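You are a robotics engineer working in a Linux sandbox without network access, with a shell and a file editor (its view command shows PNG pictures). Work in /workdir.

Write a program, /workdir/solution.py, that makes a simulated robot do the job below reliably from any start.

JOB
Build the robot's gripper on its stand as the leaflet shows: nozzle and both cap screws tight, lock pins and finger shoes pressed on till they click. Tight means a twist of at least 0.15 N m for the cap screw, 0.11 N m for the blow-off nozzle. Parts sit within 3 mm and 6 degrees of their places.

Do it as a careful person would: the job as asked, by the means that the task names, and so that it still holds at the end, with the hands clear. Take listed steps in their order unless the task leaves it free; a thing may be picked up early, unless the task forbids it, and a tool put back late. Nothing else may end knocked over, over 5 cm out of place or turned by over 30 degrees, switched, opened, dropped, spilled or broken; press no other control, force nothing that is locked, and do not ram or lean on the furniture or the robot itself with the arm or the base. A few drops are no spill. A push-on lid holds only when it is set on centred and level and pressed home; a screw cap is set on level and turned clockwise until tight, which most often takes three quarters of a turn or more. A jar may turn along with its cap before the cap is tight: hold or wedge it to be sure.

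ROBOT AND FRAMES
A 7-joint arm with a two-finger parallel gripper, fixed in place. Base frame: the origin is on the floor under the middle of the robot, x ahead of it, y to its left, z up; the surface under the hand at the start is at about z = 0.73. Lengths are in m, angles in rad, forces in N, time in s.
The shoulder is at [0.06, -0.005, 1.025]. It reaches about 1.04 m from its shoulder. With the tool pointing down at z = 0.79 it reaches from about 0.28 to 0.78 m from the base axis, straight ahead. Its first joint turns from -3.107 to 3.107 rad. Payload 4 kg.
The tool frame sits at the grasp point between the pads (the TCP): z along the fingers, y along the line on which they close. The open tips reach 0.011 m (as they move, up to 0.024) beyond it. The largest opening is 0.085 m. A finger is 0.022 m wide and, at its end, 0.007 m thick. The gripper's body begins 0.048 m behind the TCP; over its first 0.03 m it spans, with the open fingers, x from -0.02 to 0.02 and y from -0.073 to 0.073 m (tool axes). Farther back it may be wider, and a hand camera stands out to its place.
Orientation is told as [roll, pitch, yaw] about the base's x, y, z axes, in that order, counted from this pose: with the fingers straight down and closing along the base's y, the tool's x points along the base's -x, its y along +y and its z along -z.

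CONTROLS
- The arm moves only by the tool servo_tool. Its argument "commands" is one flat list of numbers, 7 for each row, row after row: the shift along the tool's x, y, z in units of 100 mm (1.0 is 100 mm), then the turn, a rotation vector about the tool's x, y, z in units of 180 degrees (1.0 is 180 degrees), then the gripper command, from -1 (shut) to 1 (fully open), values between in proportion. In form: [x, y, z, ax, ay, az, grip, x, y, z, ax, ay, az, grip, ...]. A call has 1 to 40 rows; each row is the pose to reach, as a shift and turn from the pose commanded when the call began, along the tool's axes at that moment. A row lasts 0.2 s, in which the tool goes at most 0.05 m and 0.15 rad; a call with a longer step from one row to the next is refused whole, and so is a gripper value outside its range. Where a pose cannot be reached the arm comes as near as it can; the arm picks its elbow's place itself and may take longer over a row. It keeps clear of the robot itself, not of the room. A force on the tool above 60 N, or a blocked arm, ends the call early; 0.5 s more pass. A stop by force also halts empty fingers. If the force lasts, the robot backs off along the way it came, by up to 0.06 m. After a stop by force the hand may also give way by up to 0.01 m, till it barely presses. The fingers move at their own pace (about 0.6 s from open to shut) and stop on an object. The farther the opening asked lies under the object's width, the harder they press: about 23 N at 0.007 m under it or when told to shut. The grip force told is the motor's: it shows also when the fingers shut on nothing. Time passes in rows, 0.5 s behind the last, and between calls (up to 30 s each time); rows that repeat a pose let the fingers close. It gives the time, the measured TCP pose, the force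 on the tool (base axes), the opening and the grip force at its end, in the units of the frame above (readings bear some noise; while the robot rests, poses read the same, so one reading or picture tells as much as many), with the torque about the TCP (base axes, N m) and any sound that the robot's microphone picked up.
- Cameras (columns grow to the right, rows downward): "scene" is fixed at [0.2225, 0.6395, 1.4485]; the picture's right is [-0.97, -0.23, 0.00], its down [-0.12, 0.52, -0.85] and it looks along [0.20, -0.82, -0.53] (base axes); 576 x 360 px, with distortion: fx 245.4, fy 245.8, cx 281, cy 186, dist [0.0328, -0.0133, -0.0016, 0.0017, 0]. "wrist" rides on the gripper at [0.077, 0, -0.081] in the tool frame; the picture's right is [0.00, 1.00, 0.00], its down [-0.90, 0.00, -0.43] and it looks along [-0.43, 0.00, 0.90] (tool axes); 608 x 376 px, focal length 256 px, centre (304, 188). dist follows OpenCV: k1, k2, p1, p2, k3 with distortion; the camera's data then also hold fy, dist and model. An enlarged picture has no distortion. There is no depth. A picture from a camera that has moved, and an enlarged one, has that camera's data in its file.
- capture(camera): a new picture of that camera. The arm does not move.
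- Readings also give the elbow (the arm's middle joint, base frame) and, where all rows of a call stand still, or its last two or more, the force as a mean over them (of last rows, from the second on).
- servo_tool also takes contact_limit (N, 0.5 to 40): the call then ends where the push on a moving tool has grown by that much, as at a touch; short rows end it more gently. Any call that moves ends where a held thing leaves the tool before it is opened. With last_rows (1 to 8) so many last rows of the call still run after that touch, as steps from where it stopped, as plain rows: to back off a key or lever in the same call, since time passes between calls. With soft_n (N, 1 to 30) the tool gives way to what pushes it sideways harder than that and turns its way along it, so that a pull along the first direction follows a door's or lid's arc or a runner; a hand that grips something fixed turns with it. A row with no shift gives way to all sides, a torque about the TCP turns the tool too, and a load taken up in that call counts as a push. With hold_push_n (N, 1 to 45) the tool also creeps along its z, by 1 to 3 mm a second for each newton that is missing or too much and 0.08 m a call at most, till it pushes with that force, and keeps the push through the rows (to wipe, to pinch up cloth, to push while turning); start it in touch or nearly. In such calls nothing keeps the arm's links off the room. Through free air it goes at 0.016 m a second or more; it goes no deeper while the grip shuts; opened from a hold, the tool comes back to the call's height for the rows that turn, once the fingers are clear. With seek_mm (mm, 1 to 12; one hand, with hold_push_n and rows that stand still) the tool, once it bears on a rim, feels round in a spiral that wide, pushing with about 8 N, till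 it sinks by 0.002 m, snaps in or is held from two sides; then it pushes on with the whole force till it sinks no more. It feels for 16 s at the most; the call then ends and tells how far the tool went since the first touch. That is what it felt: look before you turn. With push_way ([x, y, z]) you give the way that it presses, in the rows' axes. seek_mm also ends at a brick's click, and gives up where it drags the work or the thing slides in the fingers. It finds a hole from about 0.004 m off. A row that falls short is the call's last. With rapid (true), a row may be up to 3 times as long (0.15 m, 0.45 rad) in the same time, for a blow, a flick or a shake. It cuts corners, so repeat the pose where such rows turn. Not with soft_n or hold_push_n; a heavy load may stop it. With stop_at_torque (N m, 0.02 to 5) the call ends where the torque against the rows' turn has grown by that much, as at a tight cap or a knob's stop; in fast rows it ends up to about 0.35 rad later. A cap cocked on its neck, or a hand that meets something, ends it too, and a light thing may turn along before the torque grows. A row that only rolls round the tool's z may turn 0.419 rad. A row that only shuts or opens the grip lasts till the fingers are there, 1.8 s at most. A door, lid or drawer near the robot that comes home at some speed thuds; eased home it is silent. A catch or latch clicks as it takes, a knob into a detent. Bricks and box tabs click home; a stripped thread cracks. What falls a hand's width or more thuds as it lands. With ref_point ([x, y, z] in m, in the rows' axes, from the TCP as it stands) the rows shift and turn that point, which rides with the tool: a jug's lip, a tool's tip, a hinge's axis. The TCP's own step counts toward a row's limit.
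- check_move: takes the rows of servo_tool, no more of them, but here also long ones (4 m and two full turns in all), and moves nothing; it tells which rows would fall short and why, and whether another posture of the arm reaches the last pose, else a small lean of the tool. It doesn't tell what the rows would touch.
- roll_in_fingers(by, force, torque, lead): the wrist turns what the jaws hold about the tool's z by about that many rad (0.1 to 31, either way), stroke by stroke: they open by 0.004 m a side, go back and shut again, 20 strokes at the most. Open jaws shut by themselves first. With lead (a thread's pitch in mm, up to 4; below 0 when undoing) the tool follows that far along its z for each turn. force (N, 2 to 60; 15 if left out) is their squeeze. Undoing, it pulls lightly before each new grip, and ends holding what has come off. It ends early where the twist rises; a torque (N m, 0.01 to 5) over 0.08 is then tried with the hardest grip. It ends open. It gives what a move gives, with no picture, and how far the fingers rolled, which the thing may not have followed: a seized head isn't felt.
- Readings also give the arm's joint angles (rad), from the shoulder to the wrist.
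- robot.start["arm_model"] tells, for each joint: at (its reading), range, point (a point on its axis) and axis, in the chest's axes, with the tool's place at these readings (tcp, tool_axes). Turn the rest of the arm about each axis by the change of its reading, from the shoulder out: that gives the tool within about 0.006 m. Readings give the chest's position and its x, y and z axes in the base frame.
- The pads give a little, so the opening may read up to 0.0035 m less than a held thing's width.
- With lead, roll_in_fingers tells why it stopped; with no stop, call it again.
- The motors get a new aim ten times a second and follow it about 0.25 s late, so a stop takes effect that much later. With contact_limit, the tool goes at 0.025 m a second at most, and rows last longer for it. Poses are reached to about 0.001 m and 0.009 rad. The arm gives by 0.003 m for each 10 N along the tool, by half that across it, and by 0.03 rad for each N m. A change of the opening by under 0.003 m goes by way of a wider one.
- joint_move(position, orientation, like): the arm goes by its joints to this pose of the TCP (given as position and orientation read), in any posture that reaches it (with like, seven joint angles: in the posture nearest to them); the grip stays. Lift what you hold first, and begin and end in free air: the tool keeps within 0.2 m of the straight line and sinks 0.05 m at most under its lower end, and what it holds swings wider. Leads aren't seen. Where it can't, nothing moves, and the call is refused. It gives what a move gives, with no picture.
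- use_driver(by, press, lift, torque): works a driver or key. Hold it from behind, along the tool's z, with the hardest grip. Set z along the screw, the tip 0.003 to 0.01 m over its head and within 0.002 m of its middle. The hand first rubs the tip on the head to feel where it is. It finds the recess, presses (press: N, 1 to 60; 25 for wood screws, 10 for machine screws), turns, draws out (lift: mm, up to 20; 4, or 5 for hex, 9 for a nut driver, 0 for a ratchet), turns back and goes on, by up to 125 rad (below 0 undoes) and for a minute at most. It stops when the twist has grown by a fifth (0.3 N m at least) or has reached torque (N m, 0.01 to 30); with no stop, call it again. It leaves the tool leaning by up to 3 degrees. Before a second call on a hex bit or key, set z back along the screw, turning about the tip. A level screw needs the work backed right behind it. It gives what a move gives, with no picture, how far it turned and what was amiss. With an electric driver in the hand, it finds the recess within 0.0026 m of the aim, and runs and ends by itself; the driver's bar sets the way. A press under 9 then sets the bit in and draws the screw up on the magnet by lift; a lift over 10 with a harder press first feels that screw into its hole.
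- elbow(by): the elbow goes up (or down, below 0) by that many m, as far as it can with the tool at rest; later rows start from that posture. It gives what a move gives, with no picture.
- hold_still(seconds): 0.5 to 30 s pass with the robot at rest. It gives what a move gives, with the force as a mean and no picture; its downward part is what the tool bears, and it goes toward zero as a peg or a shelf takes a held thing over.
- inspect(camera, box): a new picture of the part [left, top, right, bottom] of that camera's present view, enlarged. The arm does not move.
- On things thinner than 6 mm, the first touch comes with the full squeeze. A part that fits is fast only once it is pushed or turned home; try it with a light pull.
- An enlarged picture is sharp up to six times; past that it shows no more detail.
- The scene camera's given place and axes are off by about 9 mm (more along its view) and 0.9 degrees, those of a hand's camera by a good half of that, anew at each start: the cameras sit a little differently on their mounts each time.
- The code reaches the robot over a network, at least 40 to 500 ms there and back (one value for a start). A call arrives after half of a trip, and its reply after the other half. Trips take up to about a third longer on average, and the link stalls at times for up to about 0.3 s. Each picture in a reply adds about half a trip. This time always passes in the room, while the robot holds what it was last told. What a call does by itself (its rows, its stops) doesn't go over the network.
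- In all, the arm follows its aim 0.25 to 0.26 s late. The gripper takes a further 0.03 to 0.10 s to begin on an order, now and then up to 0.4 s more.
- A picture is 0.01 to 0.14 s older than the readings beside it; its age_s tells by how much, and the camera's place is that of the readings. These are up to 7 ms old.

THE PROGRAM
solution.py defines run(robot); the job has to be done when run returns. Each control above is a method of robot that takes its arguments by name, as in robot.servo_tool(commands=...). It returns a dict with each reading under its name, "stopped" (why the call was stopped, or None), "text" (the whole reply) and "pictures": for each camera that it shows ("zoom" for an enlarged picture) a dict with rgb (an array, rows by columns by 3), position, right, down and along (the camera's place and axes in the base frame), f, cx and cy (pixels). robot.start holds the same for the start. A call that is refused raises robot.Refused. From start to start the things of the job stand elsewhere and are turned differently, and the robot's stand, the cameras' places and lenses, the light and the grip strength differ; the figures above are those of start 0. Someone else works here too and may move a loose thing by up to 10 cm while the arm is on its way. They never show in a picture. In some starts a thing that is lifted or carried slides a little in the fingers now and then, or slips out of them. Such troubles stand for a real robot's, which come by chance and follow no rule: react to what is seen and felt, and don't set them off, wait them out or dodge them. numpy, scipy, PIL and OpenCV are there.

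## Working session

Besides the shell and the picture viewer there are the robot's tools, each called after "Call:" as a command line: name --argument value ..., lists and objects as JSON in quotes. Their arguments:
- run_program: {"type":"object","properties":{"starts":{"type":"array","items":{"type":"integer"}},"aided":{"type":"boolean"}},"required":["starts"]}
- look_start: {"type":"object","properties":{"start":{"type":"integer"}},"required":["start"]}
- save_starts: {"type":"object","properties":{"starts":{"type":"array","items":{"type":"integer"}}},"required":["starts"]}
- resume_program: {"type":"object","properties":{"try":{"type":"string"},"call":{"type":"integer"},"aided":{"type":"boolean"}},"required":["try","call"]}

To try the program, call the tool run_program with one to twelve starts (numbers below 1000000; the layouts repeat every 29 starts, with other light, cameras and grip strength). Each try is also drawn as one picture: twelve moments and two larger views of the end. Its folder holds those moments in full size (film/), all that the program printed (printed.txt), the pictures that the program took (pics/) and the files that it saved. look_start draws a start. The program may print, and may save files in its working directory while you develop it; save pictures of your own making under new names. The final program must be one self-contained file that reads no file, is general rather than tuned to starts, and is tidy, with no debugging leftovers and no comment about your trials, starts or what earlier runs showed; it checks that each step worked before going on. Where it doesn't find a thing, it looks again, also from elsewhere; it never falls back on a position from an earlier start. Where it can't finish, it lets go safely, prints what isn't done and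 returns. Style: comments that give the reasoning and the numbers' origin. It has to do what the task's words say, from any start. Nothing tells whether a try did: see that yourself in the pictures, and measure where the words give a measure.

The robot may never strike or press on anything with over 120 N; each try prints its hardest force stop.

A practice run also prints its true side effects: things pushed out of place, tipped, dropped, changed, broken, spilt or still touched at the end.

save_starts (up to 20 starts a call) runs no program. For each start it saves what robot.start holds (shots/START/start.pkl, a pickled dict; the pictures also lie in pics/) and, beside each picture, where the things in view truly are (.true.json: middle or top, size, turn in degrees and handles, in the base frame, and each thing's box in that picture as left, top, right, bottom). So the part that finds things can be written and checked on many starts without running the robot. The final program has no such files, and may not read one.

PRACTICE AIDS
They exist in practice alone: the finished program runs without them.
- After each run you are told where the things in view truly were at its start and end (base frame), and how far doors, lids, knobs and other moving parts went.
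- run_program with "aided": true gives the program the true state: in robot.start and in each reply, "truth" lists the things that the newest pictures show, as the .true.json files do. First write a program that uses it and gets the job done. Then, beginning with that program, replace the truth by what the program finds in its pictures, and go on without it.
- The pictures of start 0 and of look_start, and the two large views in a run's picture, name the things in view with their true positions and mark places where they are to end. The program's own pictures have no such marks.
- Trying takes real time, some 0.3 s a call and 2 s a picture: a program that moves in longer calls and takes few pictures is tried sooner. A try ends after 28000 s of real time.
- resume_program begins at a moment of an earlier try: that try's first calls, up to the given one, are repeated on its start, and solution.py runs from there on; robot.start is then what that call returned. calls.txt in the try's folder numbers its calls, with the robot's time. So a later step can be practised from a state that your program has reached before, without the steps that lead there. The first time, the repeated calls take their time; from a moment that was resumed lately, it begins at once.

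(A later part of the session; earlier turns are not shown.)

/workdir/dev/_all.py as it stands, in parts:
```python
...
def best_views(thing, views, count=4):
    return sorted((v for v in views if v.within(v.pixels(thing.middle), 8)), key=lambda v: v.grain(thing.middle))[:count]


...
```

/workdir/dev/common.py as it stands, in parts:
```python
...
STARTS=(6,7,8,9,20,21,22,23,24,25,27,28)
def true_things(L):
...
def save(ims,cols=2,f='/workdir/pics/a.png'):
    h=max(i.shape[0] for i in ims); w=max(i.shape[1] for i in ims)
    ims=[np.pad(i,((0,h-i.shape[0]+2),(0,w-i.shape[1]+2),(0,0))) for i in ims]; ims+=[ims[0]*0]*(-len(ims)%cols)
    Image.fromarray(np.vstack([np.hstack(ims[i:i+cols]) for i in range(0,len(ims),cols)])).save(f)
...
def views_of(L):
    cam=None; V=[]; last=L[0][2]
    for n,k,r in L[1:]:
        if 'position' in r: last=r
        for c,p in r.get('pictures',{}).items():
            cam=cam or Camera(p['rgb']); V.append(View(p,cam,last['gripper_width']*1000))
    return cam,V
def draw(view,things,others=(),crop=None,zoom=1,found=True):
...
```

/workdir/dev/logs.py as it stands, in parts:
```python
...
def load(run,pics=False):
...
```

```bash
cd /workdir; cat src/c_shapes.py
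```

```text
# ---------------------------------------------------------------- the things

# Materials. Steel shows as BRIGHT where it faces up and as MIRROR (anything at all) elsewhere.
(MAT, SLATE, CREAM, PAPER, BLACK, BRIGHT, MIRROR, HOLE, BLUE, RED, ORANGE, YELLOW, BRASS, GREEN,
 STEEL, HAND) = range(16)


def box(x0, x1, y0, y1, z0, z1, material):
    return (x0 + x1) / 2, (y0 + y1) / 2, abs(x1 - x0) / 2, abs(y1 - y0) / 2, z0, z1, 0, material


def rod(x, y, radius, z0, z1, material):
    return x, y, radius, radius, z0, z1, 1, material


class Shape:
    """A rigid thing made of boxes and upright rods, with round marks (holes) on its faces."""

    def __init__(self, name, solids, marks=()):
        self.name = name
        self.solids = np.array(solids, float)
        self.marks = np.array(marks, float).reshape(-1, 5)              # x, y, z, radius, material
        x, y, hx, hy, z0, z1 = self.solids[:, :6].T
        self.low, self.high = np.c_[x - hx, y - hy, z0], np.c_[x + hx, y + hy, z1]
        self.round = self.solids[:, 6] > 0
        self.middle = (self.low.min(0) + self.high.max(0)) / 2
        self.radius = np.linalg.norm(self.high.max(0) - self.middle)
        self.spins = bool(self.round.all() and not self.solids[:, :2].any())

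    @staticmethod
    def rim(solid, spacing):
        """Points round a solid's outline, and the outline's direction at each."""
        x, y, hx, hy, _, _, is_round = solid[:7]
        if is_round:
            a = np.linspace(0, 2 * PI, max(12, int(2 * PI * hx / spacing)), endpoint=False)
            return np.c_[x + hx * np.cos(a), y + hx * np.sin(a)], np.c_[-np.sin(a), np.cos(a)]
        corners = np.array([x, y]) + np.array([[-1, -1], [1, -1], [1, 1], [-1, 1], [-1, -1]]) * (hx, hy)
        sides = [np.linspace(a, b, max(2, int(np.linalg.norm(b - a) / spacing)), endpoint=False)
                 for a, b in zip(corners, corners[1:])]
        return np.vstack(sides), np.vstack([unit(s[1] - s[0]) + 0 * s for s in sides])

    def skin(self):
        """Points on the surface, so dense that no finger fits between them."""
        spacing = float(np.clip(self.radius / 25, 2.5, 12))
        points = []
        for solid in self.solids:
            x, y, hx, hy, z0, z1, is_round = solid[:7]
            rim = self.rim(solid, spacing)[0]
            cap = np.mgrid[-hx:hx:1.6 * spacing, -hy:hy:1.6 * spacing].reshape(2, -1).T
            cap = (cap[np.hypot(*cap.T) < hx] if is_round else cap) + (x, y)
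            layers = [(rim, z) for z in np.linspace(z0, z1, 2 + int((z1 - z0) / (1.6 * spacing)))]
            points += [np.c_[p, np.full(len(p), z)] for p, z in layers + [(cap, z0), (cap, z1)]]
        points = np.vstack(points)
        return points[self.distance(points) > -0.01]

    def edges(self):
        """Points and directions along the edges that are the same from every side."""
        spacing = float(np.clip(self.radius / 14, 1.0, 5))
        points, ways = [], []
        circles = [rod(x, y, r, z, z, material) for x, y, z, r, material in self.marks]
        for solid in [*self.solids, *circles]:
            rim, way = self.rim(solid, spacing)
            corner = np.zeros(len(rim), bool) if solid[6] else (way != np.roll(way, 1, 0)).any(1)
            for z in {solid[4], solid[5]}:
                points.append(np.c_[rim, np.full(len(rim), z)][~corner])
                ways.append(np.c_[way, np.zeros(len(way))][~corner])
            for z in np.arange(solid[4] + spacing, solid[5] - spacing / 2, spacing):
                points.append(np.c_[rim, np.full(len(rim), z)][corner])
                ways.append(np.tile(UP, (corner.sum(), 1)))
        return np.vstack(points), np.vstack(ways)

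    def flanks(self, eye):
        """Points and directions along the two sides of each rod as it is seen from eye."""
        points = [np.zeros((0, 3))]
        for x, y, r, _, z0, z1 in self.solids[self.round, :6]:
            towards = np.arctan2(eye[1] - y, eye[0] - x)
            spread = np.arccos(min(1.0, r / (np.hypot(eye[0] - x, eye[1] - y) + 1e-9)))
            z = np.arange(z0 + 1, z1 - 0.5, float(np.clip(self.radius / 14, 1.0, 5)))
            points += [np.c_[np.tile((x + r * np.cos(a), y + r * np.sin(a)), (len(z), 1)), z]
                       for a in (towards - spread, towards + spread)]
        points = np.vstack(points)
        return points, np.tile(UP, (len(points), 1))

    def distance(self, points):
        """How far each point lies outside the shape (below 0: inside)."""
        offset = points[:, None] - (self.low + self.high) / 2
        out = np.abs(offset) - (self.high - self.low) / 2
        if self.round.any():
            out[:, self.round, 0] = np.hypot(*offset[:, self.round, :2].T).T - self.solids[self.round, 2]
            out[:, self.round, 1] = -1e3
        return (np.sqrt((np.maximum(out, 0) ** 2).sum(2)) + np.minimum(out.max(2), 0)).min(1)

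    def hit(self, eye, rays, up):
        """For unit rays from eye: the length to the first hit (inf for none) and the material there."""
        rays = np.where(np.abs(rays) < 1e-9, 1e-9, rays)
        a, b = (self.low - eye) / rays[:, None], (self.high - eye) / rays[:, None]
        enter, leave = np.minimum(a, b), np.maximum(a, b)
        if self.round.any():
            offset, flat = eye[:2] - self.solids[self.round, :2], (rays[:, :2] ** 2).sum(1)[:, None]
            half = -(rays[:, :2] @ offset.T) / flat
            square = half ** 2 - ((offset ** 2).sum(1) - self.solids[self.round, 2] ** 2) / flat
            root = np.where(square > 0, np.sqrt(np.abs(square)), -1.0)
            enter[:, self.round, :2], leave[:, self.round, :2] = (half - root)[..., None], (half + root)[..., None]
        length = enter.max(2)
        length[(length > leave.min(2)) | (length < 0)] = np.inf
        each, first = np.arange(len(rays)), length.argmin(1)
        length, face = length[each, first], enter[each, first].argmax(1)
        points = eye + rays * np.minimum(length, 1e4)[:, None]
        rise = -np.sign(rays[each, face]) * up[face]
        curved = self.round[first] & (face < 2)
        rise[curved] = unit(points[curved, :2] - self.solids[first[curved], :2]) @ up[:2]
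        material = self.solids[first, 7].astype(int)
        material = np.where(material == STEEL, np.where(rise > 0.9, BRIGHT, MIRROR), material)
        for x, y, z, r, paint in self.marks:
            material[(np.hypot(points[:, 0] - x, points[:, 1] - y) < r) & (np.abs(points[:, 2] - z) < 0.1)] = paint
        return length, material


def both(make):
    """The solids that make(side) gives for the left and for the right side."""
    return make(-1) + make(1)


# Sizes as measured in close pictures. Each origin lies in the middle of the foot; x runs along
# the stand towards the nozzle. The stand's origin lies under its flange, the plate's in its big hole.
STAND = Shape("stand",
              [box(-89, 119, -54, 54, 0, 10, SLATE), rod(0, 0, 40, 10, 40, STEEL), rod(0, 0, 9.6, 40, 50, STEEL),
               rod(-24, 0, 3, 40, 48, STEEL)] + both(lambda s: [rod(x, 18 * s, 7, 10, 40, STEEL) for x in (-68, 97.5)]),
              [(35 * np.cos(a), 35 * np.sin(a), 40, 2.6, HOLE) for a in np.radians([60, 90, 120, 240, 270, 300])]
              + both(lambda s: [(x, 45 * s, 10, 4.2, HOLE) for x in (-80.5, 110)]))
TRAY_HOLES = {"lock pin": ([(-66, 0), (-22, 0)], 4.1), "jaw sensor": ([(22, 0), (66, 0)], 7.1),
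              "dowel": ([(-66, -48), (-22, -48)], 6.1), "cap screw": ([(22, -48), (66, -48)], 4.5),
              "nozzle": ([(66, 48)], 5.5)}
TRAY = Shape("tray", [box(-97.2, 97.2, -77.8, 77.8, 0, 28, CREAM)],
             [(x, y, 28, r, HOLE) for holes, r in TRAY_HOLES.values() for x, y in holes]
             + both(lambda s: [(x, 70.2 * s, 28, 3.6, HOLE) for x in (-90.2, 90.2)]))
HOLDER = Shape("key holder", [box(-28, 28, -22, 22, 0, 34, CREAM)],
               both(lambda s: [(x, 14.5 * s, 34, 3.4, HOLE) for x in (-20, 20)]))
LEAFLET = Shape("leaflet", [box(-210, 210, 0, 12, 0, 297, PAPER)])
KEY = Shape("hex key", [rod(0, 0, 3.2, 0, 108, STEEL), box(-36, 36, -9, 9, 108, 124, GREEN)])
PLATE = Shape("adapter plate", [box(-80.5, 112.5, -27, 27, 0, 14, BLUE)],
              [(0, 0, 14, 10.5, HOLE), (0, 0, 0, 10.5, HOLE), (-24, 0, 14, 3.7, HOLE), (97.5, 0, 14, 5.4, HOLE)]
              + both(lambda s: [(38 * s, -11, 14, 5.6, HOLE), (66 * s, 0, 14, 4, HOLE)]))
BODY = Shape("gripper body",
             [box(-52, 52, -22, 22, 0, 39, STEEL), box(-14, 14, -9, 9, 39, 40.5, BLACK)]
             + both(lambda s: [box(52 * s, 78 * s, -13.5, 13.5, 0, 8, STEEL), rod(21 * s, 0, 3, 46, 53, STEEL),
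                               box(14 * s, 52 * s, -15.5, 15.5, 39, 46, BLACK),
                               box(14 * s, 52 * s, 12.5, 15.5, 46, 50, BLACK),
                               box(14 * s, 52 * s, -15.5, -12.5, 46, 50, BLACK),
                               box(13 * s, 35 * s, -44, -22, 8, 26, BLACK)]),
             both(lambda s: [(66 * s, 0, 8, 4.6, HOLE), (42 * s, 0, 46, 3.8, HOLE)]))
FINGER = Shape("finger", [box(-19, 19, -12, 12, 0, 12, STEEL), box(-19, -7, -12, 12, 12, 44, STEEL),
                          box(-17, -9, -8, 8, 44, 56, STEEL)], [(9, 0, 12, 4, HOLE)])
DOWEL = Shape("dowel", [rod(0, 0, 5, 0, 26, STEEL)])
SCREW = Shape("cap screw", [rod(0, 0, 3.7, 0, 18, BLACK), rod(0, 0, 6.5, 18, 26, BLACK)])
NOZZLE = Shape("nozzle", [rod(0, 0, 4.7, 0, 11, BRASS), rod(0, 0, 10, 11, 65, BRASS), rod(0, 0, 3, 65, 83, BRASS)])
SENSOR = Shape("jaw sensor", [rod(0, 0, 5.7, 0, 14, STEEL), rod(0, 0, 8.6, 14, 17, STEEL), rod(0, 0, 7, 17, 43, YELLOW)])
PIN = Shape("lock pin", [rod(0, 0, 3, 0, 18, STEEL), rod(0, 0, 8, 18, 35, RED)])
SHOE = Shape("finger shoe", [box(-8, 8, -12, 12, 0, 19, ORANGE)])


class Thing:
    def __init__(self, shape, pose):
        self.shape, self.pose = shape, pose

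    @property
    def middle(self):
        return carry(self.pose, self.shape.middle)

    def skin(self):
        return carry(self.pose, self.shape.skin)

    def distance(self, points):
        return self.shape.distance(carry(inv(self.pose), points))


def cast(things, eye, rays):
    """What unit rays from eye meet first: the length, the material and the thing's index (-1: none)."""
    length, material, owner = np.full(len(rays), np.inf), np.full(len(rays), MAT), np.full(len(rays), -1)
    for index, thing in enumerate(things):
        offset = thing.middle - eye
        near = np.flatnonzero(offset @ offset - (rays @ offset) ** 2 < thing.shape.radius ** 2)
        if len(near):
            R = thing.pose[:3, :3]
            hit, paint = thing.shape.hit((eye - thing.pose[:3, 3]) @ R, rays[near] @ R, R[2])
            first = hit < length[near]
            length[near[first]], material[near[first]], owner[near[first]] = hit[first], paint[first], index
    return length, material, owner


def tip_reach(opening):
    """How far the finger tips lie beyond the TCP: they swing on links 57.5 mm long."""
    return np.sqrt(57.5 ** 2 - (opening / 2 - 5.7) ** 2) - 33.0


@functools.lru_cache(None)
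def hand_shape(narrow, wide):
    """The room that the hand takes, in the tool's frame, at any opening from narrow to wide."""
    inner, outer, tip = narrow / 2, wide / 2, tip_reach(narrow)
    return Shape("hand", both(lambda s: [
        box(-11, 11, s * inner, s * (outer + 7.5), tip - 40, tip, HAND),                 # pad
        box(-11, 11, s * inner, s * (outer + 13.5), tip - 40, tip - 4, HAND),            # its bracket
        box(-13.5, 13.5, s * (inner + 3), s * (outer + 19), tip - 50, tip - 20, HAND),
        box(-13.5, 13.5, s * (inner + 3), s * (outer + 32), tip - 60, tip - 34, HAND),   # knuckle
        box(-20, 20, s * inner, s * (outer + 20), tip - 80, tip - 42, HAND)])            # inner link
        + [box(-20, 20, -73, 73, -110, -48, HAND), rod(0, 0, 43, -260, -66, HAND),
           box(-56, -30, -20, 20, -130, -70, HAND), box(30, 100, -15, 15, -125, -75, HAND),   # camera
           box(30, 82, -47, 47, -170, -132, HAND)])
```

```bash
cd /workdir; cat src/d_vision.py
```

```text
# ---------------------------------------------------------------- seeing

# A colour is (a, b, light): the logs of red / green, blue / green and the brightness, all taken
# against the bench mat, which cancels the camera's cast and exposure. Grey has a = b = 0.
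MAT_COLOUR = np.array([-0.18, -0.19, 0.0])
# Per material: two ends of the line of its hues, its range of light and its usual light.
LOOKS = np.array([
    (-0.21, -0.23, -0.15, -0.15, -0.9, 0.2, 0.0),     # MAT
    (-0.09, -0.03, -0.03, 0.02, -0.6, 0.2, -0.1),     # SLATE
    (0.03, -0.16, 0.02, -0.05, -0.3, 0.9, 0.5),       # CREAM
    (0.03, -0.14, 0.00, 0.00, -0.9, 0.9, 0.5),        # PAPER
    (-0.04, -0.03, 0.02, 0.03, -4.0, -0.35, -0.8),    # BLACK
    (-0.03, -0.03, 0.02, 0.02, 0.3, 2.0, 0.6),        # BRIGHT
    (-0.17, -0.17, 0.00, 0.02, -1.6, 0.6, -0.5),      # MIRROR
    (-0.17, -0.17, 0.00, 0.02, -4.0, 0.0, -0.9),      # HOLE
    (-0.19, 0.20, -0.60, 0.55, -1.2, 0.4, 0.0),       # BLUE
    (0.25, -0.09, 1.25, -0.22, -1.2, 0.4, 0.0),       # RED
    (0.30, -0.27, 0.72, -0.90, -0.9, 0.5, 0.0),       # ORANGE
    (0.08, -0.40, 0.18, -1.50, -0.9, 0.7, 0.0),       # YELLOW
    (0.10, -0.30, 0.33, -1.30, -0.9, 0.7, 0.0),       # BRASS
    (-0.42, -0.34, -1.10, -0.64, -1.0, 0.4, 0.0)])    # GREEN


def misfit(colours, material):
    """From 0 (looks like the material) to 1 (not at all); material may differ pixel by pixel."""
    look = LOOKS[material]
    start, line = look[..., :2], look[..., 2:4] - look[..., :2]
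    hue, light = colours[..., :2], colours[..., 2]
    along = np.clip(((hue - start) * line).sum(-1) / (line ** 2).sum(-1), 0, 1)
    nearest = start + along[..., None] * line
    leeway = 0.05 + 0.14 * np.linalg.norm(nearest, axis=-1) + 0.05 * np.maximum(-light - 0.5, 0)
    off = ((hue - nearest) ** 2).sum(-1) / leeway ** 2
    off += ((light - np.clip(light, look[..., 4], look[..., 5])) / 0.22) ** 2
    floor = np.where((material == MIRROR) | (material == HOLE), 0.25, 0.0)      # these fit too much
    return floor + (1 - floor) * (1 - np.exp(-off))


def tones(colours):
    """Colours with the saturation squashed, so that a thing's lit and shaded sides read alike."""
    hue = colours[..., :2]
    return np.concatenate([hue / np.sqrt((hue ** 2).sum(-1, keepdims=True) + 0.09), 0.7 * colours[..., 2:]], -1)


def contrasts():
    """For each two materials the step in tones to be expected between them; zero where none is sure."""
    usual = tones(np.c_[(LOOKS[:, :2] + LOOKS[:, 2:4]) / 2, LOOKS[:, 6]])
    table = np.zeros((16, 16, 3))
    for a, b in itertools.permutations(range(len(LOOKS)), 2):
        step = usual[a] - usual[b]
        if HOLE in (a, b):
            step = step * (0, 0, 1) * (not {a, b} & {MAT, BLACK, MIRROR})
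        elif max(a, b) >= BLUE:
            step = step * (1, 1, BLACK in (a, b))
        elif MIRROR in (a, b):
            step = step * (BRIGHT in (a, b))
        table[a, b] = step * (np.linalg.norm(step) > 0.25)
    return table


CONTRAST = contrasts()


class Camera:
    """What all wrist pictures share: the error of the mount and the colour of the mat."""

    MOUNT = frame((0, 1, 0), (-0.4303, 0, 0.9027), (77, 0, -81))

    def __init__(self, rgb):
        self.error = np.eye(4)
        logs = np.log(rgb[::4, ::4].reshape(-1, 3) + 8.0)
        green = (logs[:, 1] - logs[:, 0] > 0.06) & (logs[:, 1] - logs[:, 2] > 0.1)
        self.mat = np.median(logs[green if green.any() else ~green], axis=0)


class View:
    """One picture of the wrist camera."""

    def __init__(self, picture, camera, opening):
        self.rgb, self.f, self.camera = picture["rgb"], picture["f"], camera
        self.centre = np.array([picture["cx"], picture["cy"]]) - 0.5
        self.size = np.array(self.rgb.shape[1::-1])
        self.given = frame(picture["right"], picture["along"], np.array(picture["position"]) * 1000)
        self.hand = Thing(hand_shape(round(opening), round(opening)), self.given @ inv(camera.MOUNT))
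        self.exposure = 0.0
        sample = self.colour_of(self.rgb[::6, ::6])
        mat = np.linalg.norm(sample[..., :2] - MAT_COLOUR[:2], axis=-1) < 0.05
        if mat.mean() > 0.25:
            self.exposure = float(np.clip(np.percentile(sample[mat, 2], 60), -0.3, 0.3))

    @property
    def pose(self):
        return self.given @ self.camera.error

    def colour_of(self, rgb):
        logs = np.log(rgb + np.float32(8)) - self.camera.mat.astype(np.float32)
        red, green, blue = np.moveaxis(logs, -1, 0)
        return np.stack([red - green, blue - green, (red + green + blue) / 3 - self.exposure], -1) + MAT_COLOUR

    def colours(self, pixels, blur=1):
        rgb = cv2.blur(self.rgb, (blur, blur)) if blur > 1 else self.rgb
        return self.colour_of(cv2.remap(rgb, pixels.astype(np.float32), None, cv2.INTER_LINEAR,
                                        borderMode=cv2.BORDER_REPLICATE))

    def pixels(self, points):
        local = carry(inv(self.pose), points)
        return self.centre + self.f * local[..., :2] / np.maximum(local[..., 2:], 1.0)

    def rays(self, pixels):
        flat = (np.asarray(pixels, float) - self.centre) / self.f
        return unit(np.concatenate([flat, np.ones_like(flat[..., :1])], -1)) @ self.pose[:3, :3].T

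    def within(self, pixels, margin=0.0):
        return ((pixels >= margin) & (pixels <= self.size - 1 - margin)).all(-1)

    def grain(self, point):
        """The size of a pixel at the point."""
        return max(carry(inv(self.pose), point)[2], 1.0) / self.f

    def shows(self, thing):
        """Whether a good part of the thing is in the picture."""
        return bool(self.within(self.pixels(thing.middle), -0.3 * thing.shape.radius / self.grain(thing.middle)))


class Outline:
    """The edges of a thing that should be seen in a view, and the search for them."""

    def __init__(self, thing, view, others):
        self.thing, self.view, self.grain = thing, view, view.grain(thing.middle)
        eye, scene = view.pose[:3, 3], [thing, view.hand, *others]
        flanks = thing.shape.flanks(carry(inv(thing.pose), eye))
        points, ways = (np.vstack(pair) for pair in zip(thing.shape.edges, flanks))
        world = carry(thing.pose, points)
        pixels, far = view.pixels(world), np.linalg.norm(world - eye, axis=1)
        along = view.pixels(carry(thing.pose, points + ways)) - pixels
        keep = view.within(pixels, 3) & (np.linalg.norm(along, axis=1) * self.grain > 0.15)
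        keep[keep] = cast(scene, eye, unit(world[keep] - eye))[0] > far[keep] - 0.4
        points, pixels, far, normals = points[keep], pixels[keep], far[keep], unit(along[keep])[:, ::-1] * (1, -1)
        aside = normals * max(1.5, 0.7 / self.grain)
        length, material, owner = (x.reshape(2, -1) for x in
                                   cast(scene, eye, view.rays(np.vstack([pixels + aside, pixels - aside]))))
        steps = CONTRAST[material[0], material[1]]
        keep = steps.any(1) & (owner == 0).any(0) & ((owner == 0) | (length > far - 3)).all(0)
        self.points, self.normals, self.steps = points[keep], normals[keep], steps[keep]
        self.pair = (material.min(0) * 16 + material.max(0))[keep]
        self.outward = np.sign(material[0] - material[1])[keep]

    def search(self, reach):
        """How far (mm) along its normal each edge is found, and how strong it is (1: as expected)."""
        stride = max(1.0, reach / self.grain / 8)
        offsets = np.arange(-2 - (n := max(2, round(reach / self.grain / stride))), n + 3) * stride
        pixels = self.view.pixels(carry(self.thing.pose, self.points))
        profile = tones(self.view.colours(pixels[:, None] + self.normals[:, None] * offsets[:, None]))
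        signal = (profile * self.steps[:, None]).sum(2) / (self.steps ** 2).sum(1)[:, None]
        rise = (signal[:, 4:] + 2 * signal[:, 3:-1] - 2 * signal[:, 1:-3] - signal[:, :-4]) / 3
        offsets, each = offsets[2:-2], np.arange(len(rise))
        peaks = np.where((rise[:, 1:-1] >= rise[:, 2:]) & (rise[:, 1:-1] >= rise[:, :-2]), rise[:, 1:-1], 0)
        best = 1 + (np.minimum(peaks, 0.8) * np.exp(-(offsets[1:-1] / offsets[-1]) ** 2)).argmax(1)
        before, top, after = (rise[each, best + k] for k in (-1, 0, 1))
        fine = np.clip((after - before) / np.maximum(2 * (2 * top - after - before), 1e-6), -0.5, 0.5)
        return (offsets[best] + fine * stride) * self.grain, peaks[each, best - 1]

    def agreement(self):
        """The share of the edges that is found where it should be."""
        leeway = max(0.6, 1.2 * self.grain)
        offset, strength = self.search(2 * leeway)
        return float(np.mean(np.clip(strength / 0.35, 0, 1) * np.exp(-0.5 * (offset / leeway) ** 2)))


def fit(thing, views, others, reach, leeway=(20, 20, 0.2, 0.002, 0.002, 1), axes=np.eye(3), calibrate=False):
    """Moves the thing till its edges lie on those in the views; returns the share that does.

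    reach (mm) is how far off it may be. leeway tells how freely it shifts along and turns about
    the axes; the default is that of a thing at rest on a known surface. With calibrate, the error
    of the camera's mount is found as well.
    """
    spread = np.r_[leeway, (6, 6, 6, 0.012, 0.012, 0.012) if calibrate else ()]
    moved, outlines = np.zeros(len(spread)), []
    for round_, reach in enumerate(np.geomspace(max(reach, 1.0), 0.8, 3 + int(2 * np.log(max(reach, 1.0))))):
        if round_ % 2 == 0:
            outlines = [o for o in (Outline(thing, v, others) for v in views if v.shows(thing)) if len(o.points) > 5]
        if not outlines:
            return 0.0
        # Blur and bevels move all edges between two materials alike; each such pair gets its own unknown.
        pairs = np.unique(np.concatenate([o.pair for o in outlines]))
        rows, errors, weights, scales = [], [], [], []
        for o in outlines:
            offset, strength = o.search(reach)
            world, C = carry(thing.pose, o.points), o.view.pose
            local = carry(inv(C), world)
            normal = np.c_[o.normals, -(o.normals * local[:, :2]).sum(1) / local[:, 2]]
            normal *= o.view.f * o.grain / local[:, 2:]
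            way = normal @ C[:3, :3].T
            mount = [-normal, np.cross(normal, local)] if calibrate else []
            rows.append(np.hstack([way @ axes, np.cross(world - thing.middle, way) @ axes, *mount,
                                   (o.pair[:, None] == pairs) * o.outward[:, None]]))
            errors.append(offset)
            sigma = max(0.15, 0.6 * o.grain)
            weights.append(np.clip(strength / 0.5, 0, 1) ** 2 * min(1, 30 / len(offset)) / sigma ** 2)
            scales.append(np.full(len(offset), max(reach / 3, sigma)))
        J, error, weight, scale = np.vstack(rows), *map(np.concatenate, (errors, weights, scales))
        prior = np.r_[spread, np.full(len(pairs), 0.25)] ** -2
        step = np.zeros(J.shape[1])
        for widen in (3, 1.5, 1, 1):
            w = weight / (1 + ((error - J @ step) / scale / widen) ** 2) ** 2
            step = np.linalg.solve(J.T @ (J * w[:, None]) + np.diag(prior),
                                   J.T @ (w * error) - prior * np.r_[moved, np.zeros(len(pairs))])
        moved += step[:len(moved)]
        middle = thing.middle
        thing.pose = shift(*middle + axes @ step[:3]) @ turn(*axes @ step[3:6]) @ shift(*-middle) @ thing.pose
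        if calibrate:
            camera = views[0].camera
            camera.error = camera.error @ shift(*step[6:9]) @ turn(*step[9:12])
    return float(np.average([o.agreement() for o in outlines], weights=[len(o.points) for o in outlines]))


class Patch:
    """A coarse cut-out of a view round a point, to try how well a shape would explain it."""

    def __init__(self, view, point, shape, others, span=0.0):
        self.eye, self.shape = view.pose[:3, 3], shape
        grain = max(shape.radius / 16, view.grain(point))
        self.half, self.slack = int(shape.radius / grain) + 3, int(span / grain)
        steps = np.arange(-self.half - self.slack, self.half + self.slack + 1) * grain
        across = frame(view.pose[:3, 0], point - self.eye, point)
        points = carry(across, np.dstack([*np.meshgrid(steps, steps), np.zeros((len(steps),) * 2)]))
        self.rays, pixels = unit(points - self.eye), view.pixels(points)
        colours = view.colours(pixels, int(grain / view.grain(point)) | 1)
        self.length, material, _ = (x.reshape(pixels.shape[:2]) for x in
                                    cast([view.hand, *others], self.eye, self.rays.reshape(-1, 3)))
        self.seen = view.within(pixels) & (material != HAND)
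        self.unexplained = misfit(colours, np.where(self.seen, material, MAT)) * self.seen
        materials = {*shape.solids[:, 7].astype(int), *shape.marks[:, 4].astype(int)}
        materials = materials - {STEEL} | {BRIGHT, MIRROR} if STEEL in materials else materials
        self.gains = {m: ((self.unexplained - misfit(colours, m)) * self.seen).astype(np.float32) for m in materials}

    def match(self, pose):
        """The pose shifted level to where it explains most, and how much that is (1: all of the shape)."""
        thing, size = Thing(self.shape, pose), 2 * self.half + 1
        window = np.s_[self.slack:self.slack + size, self.slack:self.slack + size]
        length, material, _ = (x.reshape(size, size) for x in cast([thing], self.eye, self.rays[window].reshape(-1, 3)))
        inside = np.isfinite(length) & ((length < self.length[window]) | (self.slack > 0))
        # What is left unexplained right beside the shape speaks against it.
        border = cv2.dilate(inside.astype(np.uint8), np.ones((5, 5), np.uint8)) > inside
        layers = [(gain, inside & (material == m)) for m, gain in self.gains.items()]
        score = sum(cv2.matchTemplate(image.astype(np.float32), mask.astype(np.float32), cv2.TM_CCORR)
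                    for image, mask in layers + [(-0.4 * self.unexplained, border)])
        row, column = np.unravel_index(score.argmax(), score.shape)
        ray = self.rays[row + self.half, column + self.half]
        middle = self.eye + ray * (thing.middle[2] - self.eye[2]) / ray[2]
        telling = inside & self.seen[window] & (material != MIRROR)
        return shift(*middle - thing.middle) @ pose, score.max(), int(telling.sum())


def explains(thing, views, others):
    """How much better the views are understood with the thing than without: 1 is as much as can be."""
    gain = area = 0.0
    for view in views:
        _, score, pixels = Patch(view, thing.middle, thing.shape, others).match(thing.pose)
        gain, area = gain + score, area + pixels
    return gain / max(area, 20)


def belief(thing, views, others, reach, **options):
    """Fits the thing and tells how surely it is there, by its edges and by its colours."""
    edges = fit(thing, views, others, reach, **options)
    return edges * float(np.clip(explains(thing, [v for v in views if v.shows(thing)], others) / 0.4, 0, 1))


def blobs(view, material, things, smallest, largest):
    """Rays to the middles of the stains of a material that the things do not account for."""
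    rgb = cv2.resize(view.rgb, None, fx=0.5, fy=0.5, interpolation=cv2.INTER_AREA)
    colours = view.colour_of(rgb)
    wrong = misfit(colours, material)
    rows, columns = np.nonzero(wrong < 0.5)
    expected = cast([view.hand, *things], view.pose[:3, 3], view.rays(2 * np.c_[columns, rows] + 0.5))[1]
    better = misfit(colours[rows, columns], np.minimum(expected, GREEN)) - wrong[rows, columns] > 0.35
    mask = np.zeros(wrong.shape, np.uint8)
    mask[rows, columns] = better & (expected != HAND) & (expected != PAPER)
    mask = cv2.morphologyEx(mask, cv2.MORPH_OPEN, np.ones((2, 2), np.uint8))
    _, _, stats, centres = cv2.connectedComponentsWithStats(cv2.dilate(mask, np.ones((3, 3), np.uint8)))
    found = []
    for (left, top, width, height, area), centre in zip(stats[1:], centres[1:]):
        ray = view.rays(2 * centre + 0.5)
        if ray[2] < -0.4:
            area = area * (2 * view.grain(view.pose[:3, 3] + ray * (BENCH - view.pose[2, 3]) / ray[2])) ** 2
            cut = min(left, top) == 0 or left + width == mask.shape[1] or top + height == mask.shape[0]
            if smallest < area < largest:
                found.append((ray, area, cut))
    return found


BENCH = 730.0
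LYING, UPSIDE_DOWN = turn(y=PI / 2), turn(x=PI)
# Per shape: the material that gives it away, the middle and area of that material's stain, and
# the ways in which it can lie besides standing.
SIGNS = {
    STAND: (BRIGHT, (0, 0, 40), 5000, []),
    TRAY: (CREAM, (0, 0, 28), 28000, []),
    KEY: (GREEN, (0, 0, 118), 1500, []),
    PLATE: (BLUE, (16, 0, 10), 10000, [UPSIDE_DOWN]),
    BODY: (BLACK, (0, -10, 35), 2500, [turn(x=-PI / 2)]),
    FINGER: (BRIGHT, (0, 0, 20), 600, [turn(x=PI / 2), turn(x=-PI / 2), turn(y=-PI / 2), turn(y=2.1)]),
    NOZZLE: (BRASS, (0, 0, 45), 600, [LYING]),
    SHOE: (ORANGE, (0, 0, 10), 450, [UPSIDE_DOWN, LYING, turn(x=PI / 2)]),
    SENSOR: (YELLOW, (0, 0, 32), 250, [turn(y=1.62), UPSIDE_DOWN]),
    PIN: (RED, (0, 0, 27), 270, [LYING, UPSIDE_DOWN]),
    SCREW: (BLACK, (0, 0, 20), 150, [turn(y=1.39), UPSIDE_DOWN]),
    DOWEL: (BRIGHT, (0, 0, 26), 100, [LYING])}


def guesses(shape, view, ray, things):
    """Poses that would put a stain of the shape on this ray, the likeliest first."""
    _, stain, _, rests = SIGNS[shape]
    eye = view.pose[:3, 3]
    floors = [t for t in things if t.shape in (STAND, TRAY, PLATE)]
    ranked = []
    for rest in [np.eye(4), *rests]:
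        rest = shift(z=-carry(rest, shape.skin)[:, 2].min()) @ rest
        lowered = eye - carry(rest, stain)[2] * UP
        length = min(cast(floors, lowered, ray[None])[0][0], (BENCH - lowered[2]) / ray[2])
        point = eye + ray * length
        point[2] += (carry(rest, shape.middle) - carry(rest, stain))[2]
        point = eye + ray * (point[2] - eye[2]) / ray[2]
        patch = Patch(view, point, shape, things, span=max(8, 0.6 * shape.radius))
        alike = shape.spins and abs(rest[2, 2]) > 0.9
        matches = []
        for yaw in [0] if alike else np.arange(0, 2 * PI, PI / 12):
            pose = turn(z=yaw) @ rest
            pose, score, _ = patch.match(shift(*point - carry(pose, shape.middle)) @ pose)
            matches.append((score, pose))
        ranked += sorted(matches, key=lambda match: -match[0])[:3]
    ranked.sort(key=lambda match: -match[0])
    return [pose for score, pose in ranked[:4] if score > 0.6 * ranked[0][0] > 0]


def best_views(thing, views, count=4):
    return sorted((v for v in views if v.within(v.pixels(thing.middle), 8)), key=lambda v: v.grain(thing.middle))[:count]


def search(shape, views, things, wanted):
    """Things of this shape that the views show besides the known ones, each with the belief in it."""
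    material, _, area, _ = SIGNS[shape]
    seeds = [(cut, -min(size, area) * ray[2] ** 2, view, ray) for view in views
             for ray, size, cut in blobs(view, material, things, area / 5, area * 5)]
    found = []
    for _, _, view, ray in sorted(seeds, key=lambda seed: seed[:2])[:40]:
        sure = [thing for thing, score in found if score > SURE]
        if len(sure) >= wanted:
            break
        eye = view.pose[:3, 3]
        if any(np.linalg.norm(np.cross(t.middle - eye, ray)) < 0.8 * shape.radius for t in sure):
            continue
        for pose in guesses(shape, view, ray, things + sure):
            thing = Thing(shape, pose)
            score = belief(thing, best_views(thing, views), things + sure, 3 + shape.radius / 8,
                           leeway=(20, 20, 4, 0.002, 0.002, 1))
            rivals = [f for f in found if np.linalg.norm(f[0].middle - thing.middle) < 0.9 * shape.radius]
            if all(score > rival[1] for rival in rivals):
                found = [f for f in found if f not in rivals] + [(thing, score)]
    return sorted(found, key=lambda f: -f[1])


SURE = 0.55
```

```bash
cd /workdir; cat dev/common.py dev/logs.py dev/record.py dev/t_survey.py dev/v1.py dev/v3.py dev/build.py dev/stats.py dev/tile.py; ls runs shots | head -80
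```

```text
import sys,glob,types,numpy as np
sys.path.insert(0,'/workdir/dev')
from logs import load
from PIL import Image
exec(compile(''.join(open(f).read() for f in sorted(glob.glob('/workdir/src/*.py'))),'/workdir/dev/_all.py','exec'),globals())
open('/workdir/dev/_all.py','w').write(''.join(open(f).read() for f in sorted(glob.glob('/workdir/src/*.py'))))
np.set_printoptions(suppress=True,precision=2,linewidth=170)
TS={'plate':(PLATE,(15.5,0,7)),'body':(BODY,(0,-10.5,26)),'finger':(FINGER,(0,0,28)),'pin':(PIN,(0,0,17.5)),'sensor':(SENSOR,(0,0,21.5)),'dowel':(DOWEL,(0,0,13)),'screw':(SCREW,(0,0,13)),'nozzle':(NOZZLE,(0,0,41.5)),'shoe':(SHOE,(0,0,9.5)),'key':(KEY,(0,0,62))}
STARTS=(6,7,8,9,20,21,22,23,24,25,27,28)
def true_things(L):
    o={}
    for n,k,r in L:
        for t in r.get('truth',[]): o[t['name'],tuple(t['centre'])]=t
    out=[]
    for t in o.values():
        k=t['name'].split()[-1]; T=shift(*np.array(t['centre'])*1000)@turn(z=np.radians(t['yaw']))
        if k in TS: th=Thing(TS[k][0],T@shift(*-np.array(TS[k][1]))); th.tilt=t['tilt']; th.centre=T[:3,3]; out.append(th)
        if k=='nozzle': S=shift(T[0,3],T[1,3],730)@turn(z=np.radians(t['yaw']))@shift(173.8,-37.2)
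        if k=='leaflet': th=Thing(LEAFLET,T@shift(0,-96.5,-133)@turn(x=-0.468)); th.tilt=0; th.centre=T[:3,3]; out.append(th)
    fx=[Thing(STAND,S),Thing(TRAY,S@shift(-240.3,-10.3)),Thing(HOLDER,S@shift(230.2,132.8))]
    for f in fx: f.tilt=0; f.centre=f.middle
    return fx+out
def save(ims,cols=2,f='/workdir/pics/a.png'):
    h=max(i.shape[0] for i in ims); w=max(i.shape[1] for i in ims)
    ims=[np.pad(i,((0,h-i.shape[0]+2),(0,w-i.shape[1]+2),(0,0))) for i in ims]; ims+=[ims[0]*0]*(-len(ims)%cols)
    Image.fromarray(np.vstack([np.hstack(ims[i:i+cols]) for i in range(0,len(ims),cols)])).save(f)
def tool_of(r):
    T=shift(*np.array(r['position'])*1000); T[:3,:3]=Rotation.from_euler('xyz',r['orientation']).as_matrix()@FINGERS_DOWN; return T
def views_of(L):
    cam=None; V=[]; last=L[0][2]
    for n,k,r in L[1:]:
        if 'position' in r: last=r
        for c,p in r.get('pictures',{}).items():
            cam=cam or Camera(p['rgb']); V.append(View(p,cam,last['gripper_width']*1000))
    return cam,V
def draw(view,things,others=(),crop=None,zoom=1,found=True):
    im=cv2.resize(view.rgb,None,fx=zoom,fy=zoom,interpolation=cv2.INTER_CUBIC)
    for t in things:
        o=Outline(t,view,[x for x in list(others)+list(things) if x is not t])
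        if len(o.points)==0: continue
        uv=view.pixels(carry(t.pose,o.points)); off,st=o.search(2*max(.6,1.2*o.grain))
        for p,a,b in zip(uv,off,st):
            ok=b>0.2 and abs(a)<max(.6,1.2*o.grain); q=np.round((p+.5)*zoom-.5).astype(int)
            cv2.circle(im,(int(q[0]),int(q[1])),1 if zoom>1 else 0,(255,0,255) if ok else (0,255,255),-1)
    if crop is not None:
        c=(view.pixels(crop[0])*zoom).astype(int); h=crop[1]; im=np.pad(im,((h,h),(h,h),(0,0))); c=np.clip(c,0,view.size*zoom); im=im[c[1]:c[1]+2*h,c[0]:c[0]+2*h]
    return im
import pickle,glob,numpy as np
from PIL import Image
def load(run,pics=False):
    out=[]; f=open(f'/workdir/runs/{run}/log.pkl','rb')
    while True:
        try: out.append(pickle.load(f))
        except Exception: break
    if pics:
        F={c:sorted(glob.glob(f'/workdir/runs/{run}/pics/*_{c}.png')) for c in ('scene','wrist','zoom')}
        for i,(n,kw,r) in enumerate(out):
            for c,p in r.get('pictures',{}).items():
                p['file']=F[c].pop(0)
                if pics is True: p['rgb']=np.array(Image.open(p['file']).convert('RGB'))
    return out


# ---- development only: log every call for offline replay
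class Recorder:
    def __init__(s, robot):
        import pickle
        s.p = pickle; s.r = robot; s.start = robot.start; s.Refused = robot.Refused; s.f = open('log.pkl', 'wb'); s.n = 0
        s.note('start', {}, robot.start)
    def note(s, name, kw, r):
        q = dict(r); q['pictures'] = {c: {k: v for k, v in p.items() if k != 'rgb'} for c, p in r.get('pictures', {}).items()}
        s.p.dump((name, kw, q), s.f); s.f.flush(); s.last = r
    def __getattr__(s, name):
        def call(**kw):
            s.n += 1
            try: r = getattr(s.r, name)(**kw)
            except s.Refused as e:
                s.note(name, kw, {'refused': str(e)}); raise
            s.note(name, kw, r); return r
        return call
CAMERA = frame([0, 1, 0], [-0.4303, 0, 0.9027], [77, 0, -81])
def look_pose(P, dist, up, lean=np.zeros(3), v=150):
    rad = unit(np.r_[P[:2] - SHOULDER[:2], 0]); C = []
    for tilt in np.arange(-0.5, 1.0, 0.05):
        for roll in np.arange(-0.9, 0.91, 0.15):
            for d in (1, 0.85, 0.7):
                C.append((abs(tilt) + 0.5 * abs(roll) + 1.5 * (1 - d), tilt, roll, d))
    for _, tilt, roll, d in sorted(C):
        al = unit(-UP + np.tan(tilt) * rad + lean)
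        T = frame(np.cross(al, up), al, P - al * max(dist * d, min(dist, 260))) @ turn(z=roll) @ turn(x=np.arctan((v - 188) / 256)) @ inv(CAMERA)
        q = joints_for(T)
        if q is not None and q[1] > 0.05 and q[3] > 0.45: return T
def run(robot):
    robot = Recorder(robot); a = Arm(robot); T = robot.start['truth']
    nz = [t for t in T if 'nozzle' in t['name']][0]
    S = shift(nz['centre'][0] * 1000, nz['centre'][1] * 1000, 730) @ turn(z=np.radians(nz['yaw'])) @ shift(173.8, -37.2)
    L = open('motion.txt', 'w')
    def go(T):
        if T is None: print('no view'); return
        ok = a.follow(swing(a.aim, T))
        L.write(f"{robot.last['time']} {ok} {np.round(a.joints,2)} {np.round(a.joints-joints_for(T),2)} {np.round(gap(a.pose,T),3)}\n")
        if not ok: print('short', gap(a.pose, T))
        elif abs(a.joints[2] * np.sin(a.joints[1])) > 0.3:
            a.control('elbow', by=0.1); a.move(T); L.write(f"  elbow {robot.last['time']} {np.round(a.joints,2)} {np.round(gap(a.pose,T),3)} {a.stopped}\n")
    def look(P, dist, size, up, lean=np.zeros(3)):
        go(look_pose(P, dist, up, lean)); dist = np.linalg.norm((a.pose @ CAMERA)[:3, 3] - P); w = min(size / dist * 128, 160); h = w * 376 / 608
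        robot.inspect(camera='wrist', box=[int(304 - w), int(150 - h), int(304 + w), int(150 + h)])
    for i, az in enumerate((-0.3,)):
        rad = np.array([np.cos(az), np.sin(az), 0]); T = look_pose(np.array([60, 0, 730]) + 620 * rad, 520, rad, v=130)
        a.unfold(T) if i == 0 else go(T)
        a.move(T, rest=1); robot.capture(camera='wrist')
    X, Y = S[:3, 0], S[:3, 1]; F = carry(S, [0, 0, 40]); M = carry(S, [15, 0, 20])
    look(M, 340, 270, Y, 0.6 * Y)
    look(M, 260, 250, Y + X * 2, 0.35 * X)
    look(M, 420, 270, Y + X * 2)
    look(M, 300, 270, Y)
    look(M, 260, 250, Y - X * 2, -0.35 * X)
    look(M, 280, 270, Y, -0.35 * Y)
    for j, y in enumerate((-230, -70, 90, 250)):
        for x in (-360, -160, 40, 240, 440)[::1 if j % 2 == 0 else -1]:
            look(carry(S, [x, y, 0]), 440, 440, Y)
    L.close()
from common import *
import time,pickle
ims=[]; CAL={}
for s in STARTS:
    L=load(f'016_start{s}',True); TH=true_things(L); cam,V=views_of(L); t0=time.time()
    st=Thing(STAND,TH[0].pose@shift(5,-4)@turn(z=0.02))
    a=fit(st,V[1:7],[],14,(20,20,5,0.002,0.002,1),calibrate=True); e1=cam.error.copy()
    b=fit(st,V[1:7],[],2,(20,20,5,0.002,0.002,1),calibrate=True); CAL[s]=cam.error
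    D=inv(TH[0].pose)@st.pose
    print(s,round(a,2),round(b,2),'mount',cam.error[:3,3],rotation_vector(cam.error)*1000,'d2',(inv(e1)@cam.error)[:3,3],'stand',D[:3,3],rotation_vector(D)*1000,round(time.time()-t0,1))
    if s in (7,24): ims+=[draw(v,[st]) for v in V[1:7:2]]
pickle.dump(CAL,open('/workdir/dev/cal.pkl','wb')); save(ims,3)
from common import *
import time,pickle
CAL=pickle.load(open('/workdir/dev/cal.pkl','rb'))
for s in [int(a) for a in sys.argv[1:]] or STARTS:
    L=load(f'016_start{s}',True); TH=true_things(L); cam,V=views_of(L); t0=time.time()
    f=search(STAND,V[:1],[],1); print(s,'stand',[(round(b,2),(inv(TH[0].pose)@t.pose)[:3,3].round(),round(heading(inv(TH[0].pose)@t.pose),2)) for t,b in f[:2]],round(time.time()-t0,1))
    cam.error=CAL[s]; K=[t for t in TH if t.shape in (STAND,HOLDER,LEAFLET)]; fit(K[0],V[1:7],[],4); fit(K[1],V[1:],[],4)
    for shape,n in ((TRAY,1),(KEY,1),(PLATE,1),(BODY,1),(NOZZLE,1),(SHOE,2),(SENSOR,2),(PIN,2),(FINGER,2),(SCREW,2),(DOWEL,2)):
        t0=time.time(); f=search(shape,V,K,n); o=''
        for i,(t,b) in enumerate(f[:n+1]):
            g=min((g for g in TH if g.shape is shape),key=lambda g:np.linalg.norm(g.centre-t.middle)); d=t.middle-g.centre
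            tl=np.degrees(angle_between(t.pose[:3,2],UP)); dy=0 if shape.spins else np.degrees(heading(inv(g.pose)@t.pose)); dy=(dy+90)%180-90 if shape in (SHOE,KEY) else dy
            bad=np.linalg.norm(d)>4 or abs(tl-g.tilt)>12 or abs(dy)>5
            if i<n and not bad: o+=f' {b:.2f}'
            elif i<n or b>0.15: o+=f" [{'WRONG' if i<n else 'extra'} {b:.2f} {d.round()} tilt {tl:.0f}/{g.tilt} dy {dy:.0f}]"
        K+=[t for t,b in f[:n] if b>0.3]; print(f"   {shape.name.split()[-1]}{o}{' MISSING' if len(f)<n else ''} ({time.time()-t0:.0f}s)",end='')
    print(flush=True)
"""usage: build.py [extra files]; no extras -> final program"""
import sys,glob
ex=sys.argv[1:]
out=''.join(open(f).read() for f in sorted(glob.glob('/workdir/src/*.py')))
if ex: out+=open('/workdir/dev/record.py').read()+''.join(open(f).read() for f in ex)
open('/workdir/solution.py','w').write(out.rstrip()+'\n')
import json,collections
allk=set()
for s in range(29):
    T={}
    for c in ('scene','wrist'):
        for t in json.load(open(f'shots/{s}/pics/000_{c}.true.json'))['things']:
            T[(t['name'],tuple(t['centre']))]=t; allk|=set(t)
    print('start',s,len(T))
    L=sorted(T.values(),key=lambda t:t['name'])
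    print('  '+'; '.join(f"{t['name'].split()[-1]} {t['centre'][0]*1000:.0f},{t['centre'][1]*1000:.0f},{t['centre'][2]*1000:.0f} y{t['yaw']:.0f}"+(f" TILT{t['tilt']}" if t['tilt'] else '') for t in L))
print(allk)
import sys,numpy as np
from PIL import Image, ImageDraw
import argparse,os
ap=argparse.ArgumentParser();ap.add_argument('out');ap.add_argument('files',nargs='+');ap.add_argument('-c',type=int,default=2);ap.add_argument('-r',action='store_true');ap.add_argument('-s',type=float,default=1)
a=ap.parse_args()
ims=[Image.open(f).convert('RGB') for f in a.files]
if a.r: ims=[i.rotate(180) for i in ims]
ims=[i.resize((int(i.width*a.s),int(i.height*a.s)),Image.LANCZOS) for i in ims]
w=max(i.width for i in ims);h=max(i.height for i in ims)
n=len(ims);rows=(n+a.c-1)//a.c
o=Image.new('RGB',(w*a.c,h*rows))
for k,i in enumerate(ims):
    ImageDraw.Draw(i).text((3,3),os.path.basename(a.files[k]),fill=(255,0,255))
    o.paste(i,((k%a.c)*w,(k//a.c)*h))
o.save(a.out)
runs:
002_start1
004_start0
005_start0
006_start0
007_start0
008_start0
009_start0
010_start0
011_start1
012_start1
013_start1
014_start13
014_start21
014_start28
014_start9
015_start13
015_start20
015_start21
015_start9
016_start20
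016_start21
016_start22
016_start23
016_start24
016_start25
016_start27
016_start28
016_start6
016_start7
016_start8
016_start9

shots:
0
1
10
11
12
13
14
15
16
17
18
19
2
20
21
22
23
24
25
26
27
28
3
4
5
6
7
8
9
```

View /workdir/start0/pics/000_scene.png

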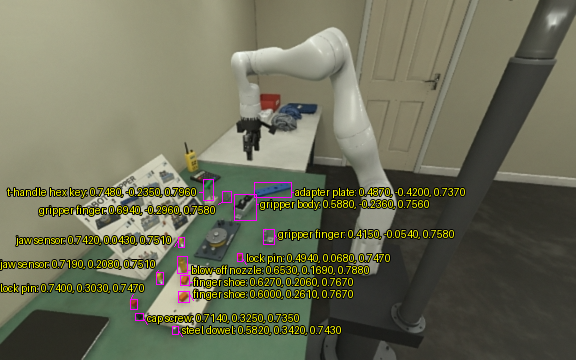

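```bash
cd /workdir; cat > dev/v4.py <<'E'
from common import *
import pickle
CAL=pickle.load(open('/workdir/dev/cal.pkl','rb'))
shape=globals()[sys.argv[1]]; ims=[]; h=int(sys.argv[2]); z=int(sys.argv[3])
for s in [int(a) for a in sys.argv[4:]] or STARTS:
    L=load(f'016_start{s}',True); TH=true_things(L); cam,V=views_of(L); cam.error=CAL[s]
    for t in TH:
        if t.shape is shape:
            for v in best_views(t,V[7:],3):
                im=draw(v,[],crop=(t.centre,h),zoom=z).copy(); cv2.putText(im,str(s),(2,12),0,0.45,(255,0,255)); ims.append(im)
save(ims,12 if h<60 else 6)
E
cd dev; OMP_NUM_THREADS=1 python3 v4.py DOWEL 55 1
```

```text
(no output)
```

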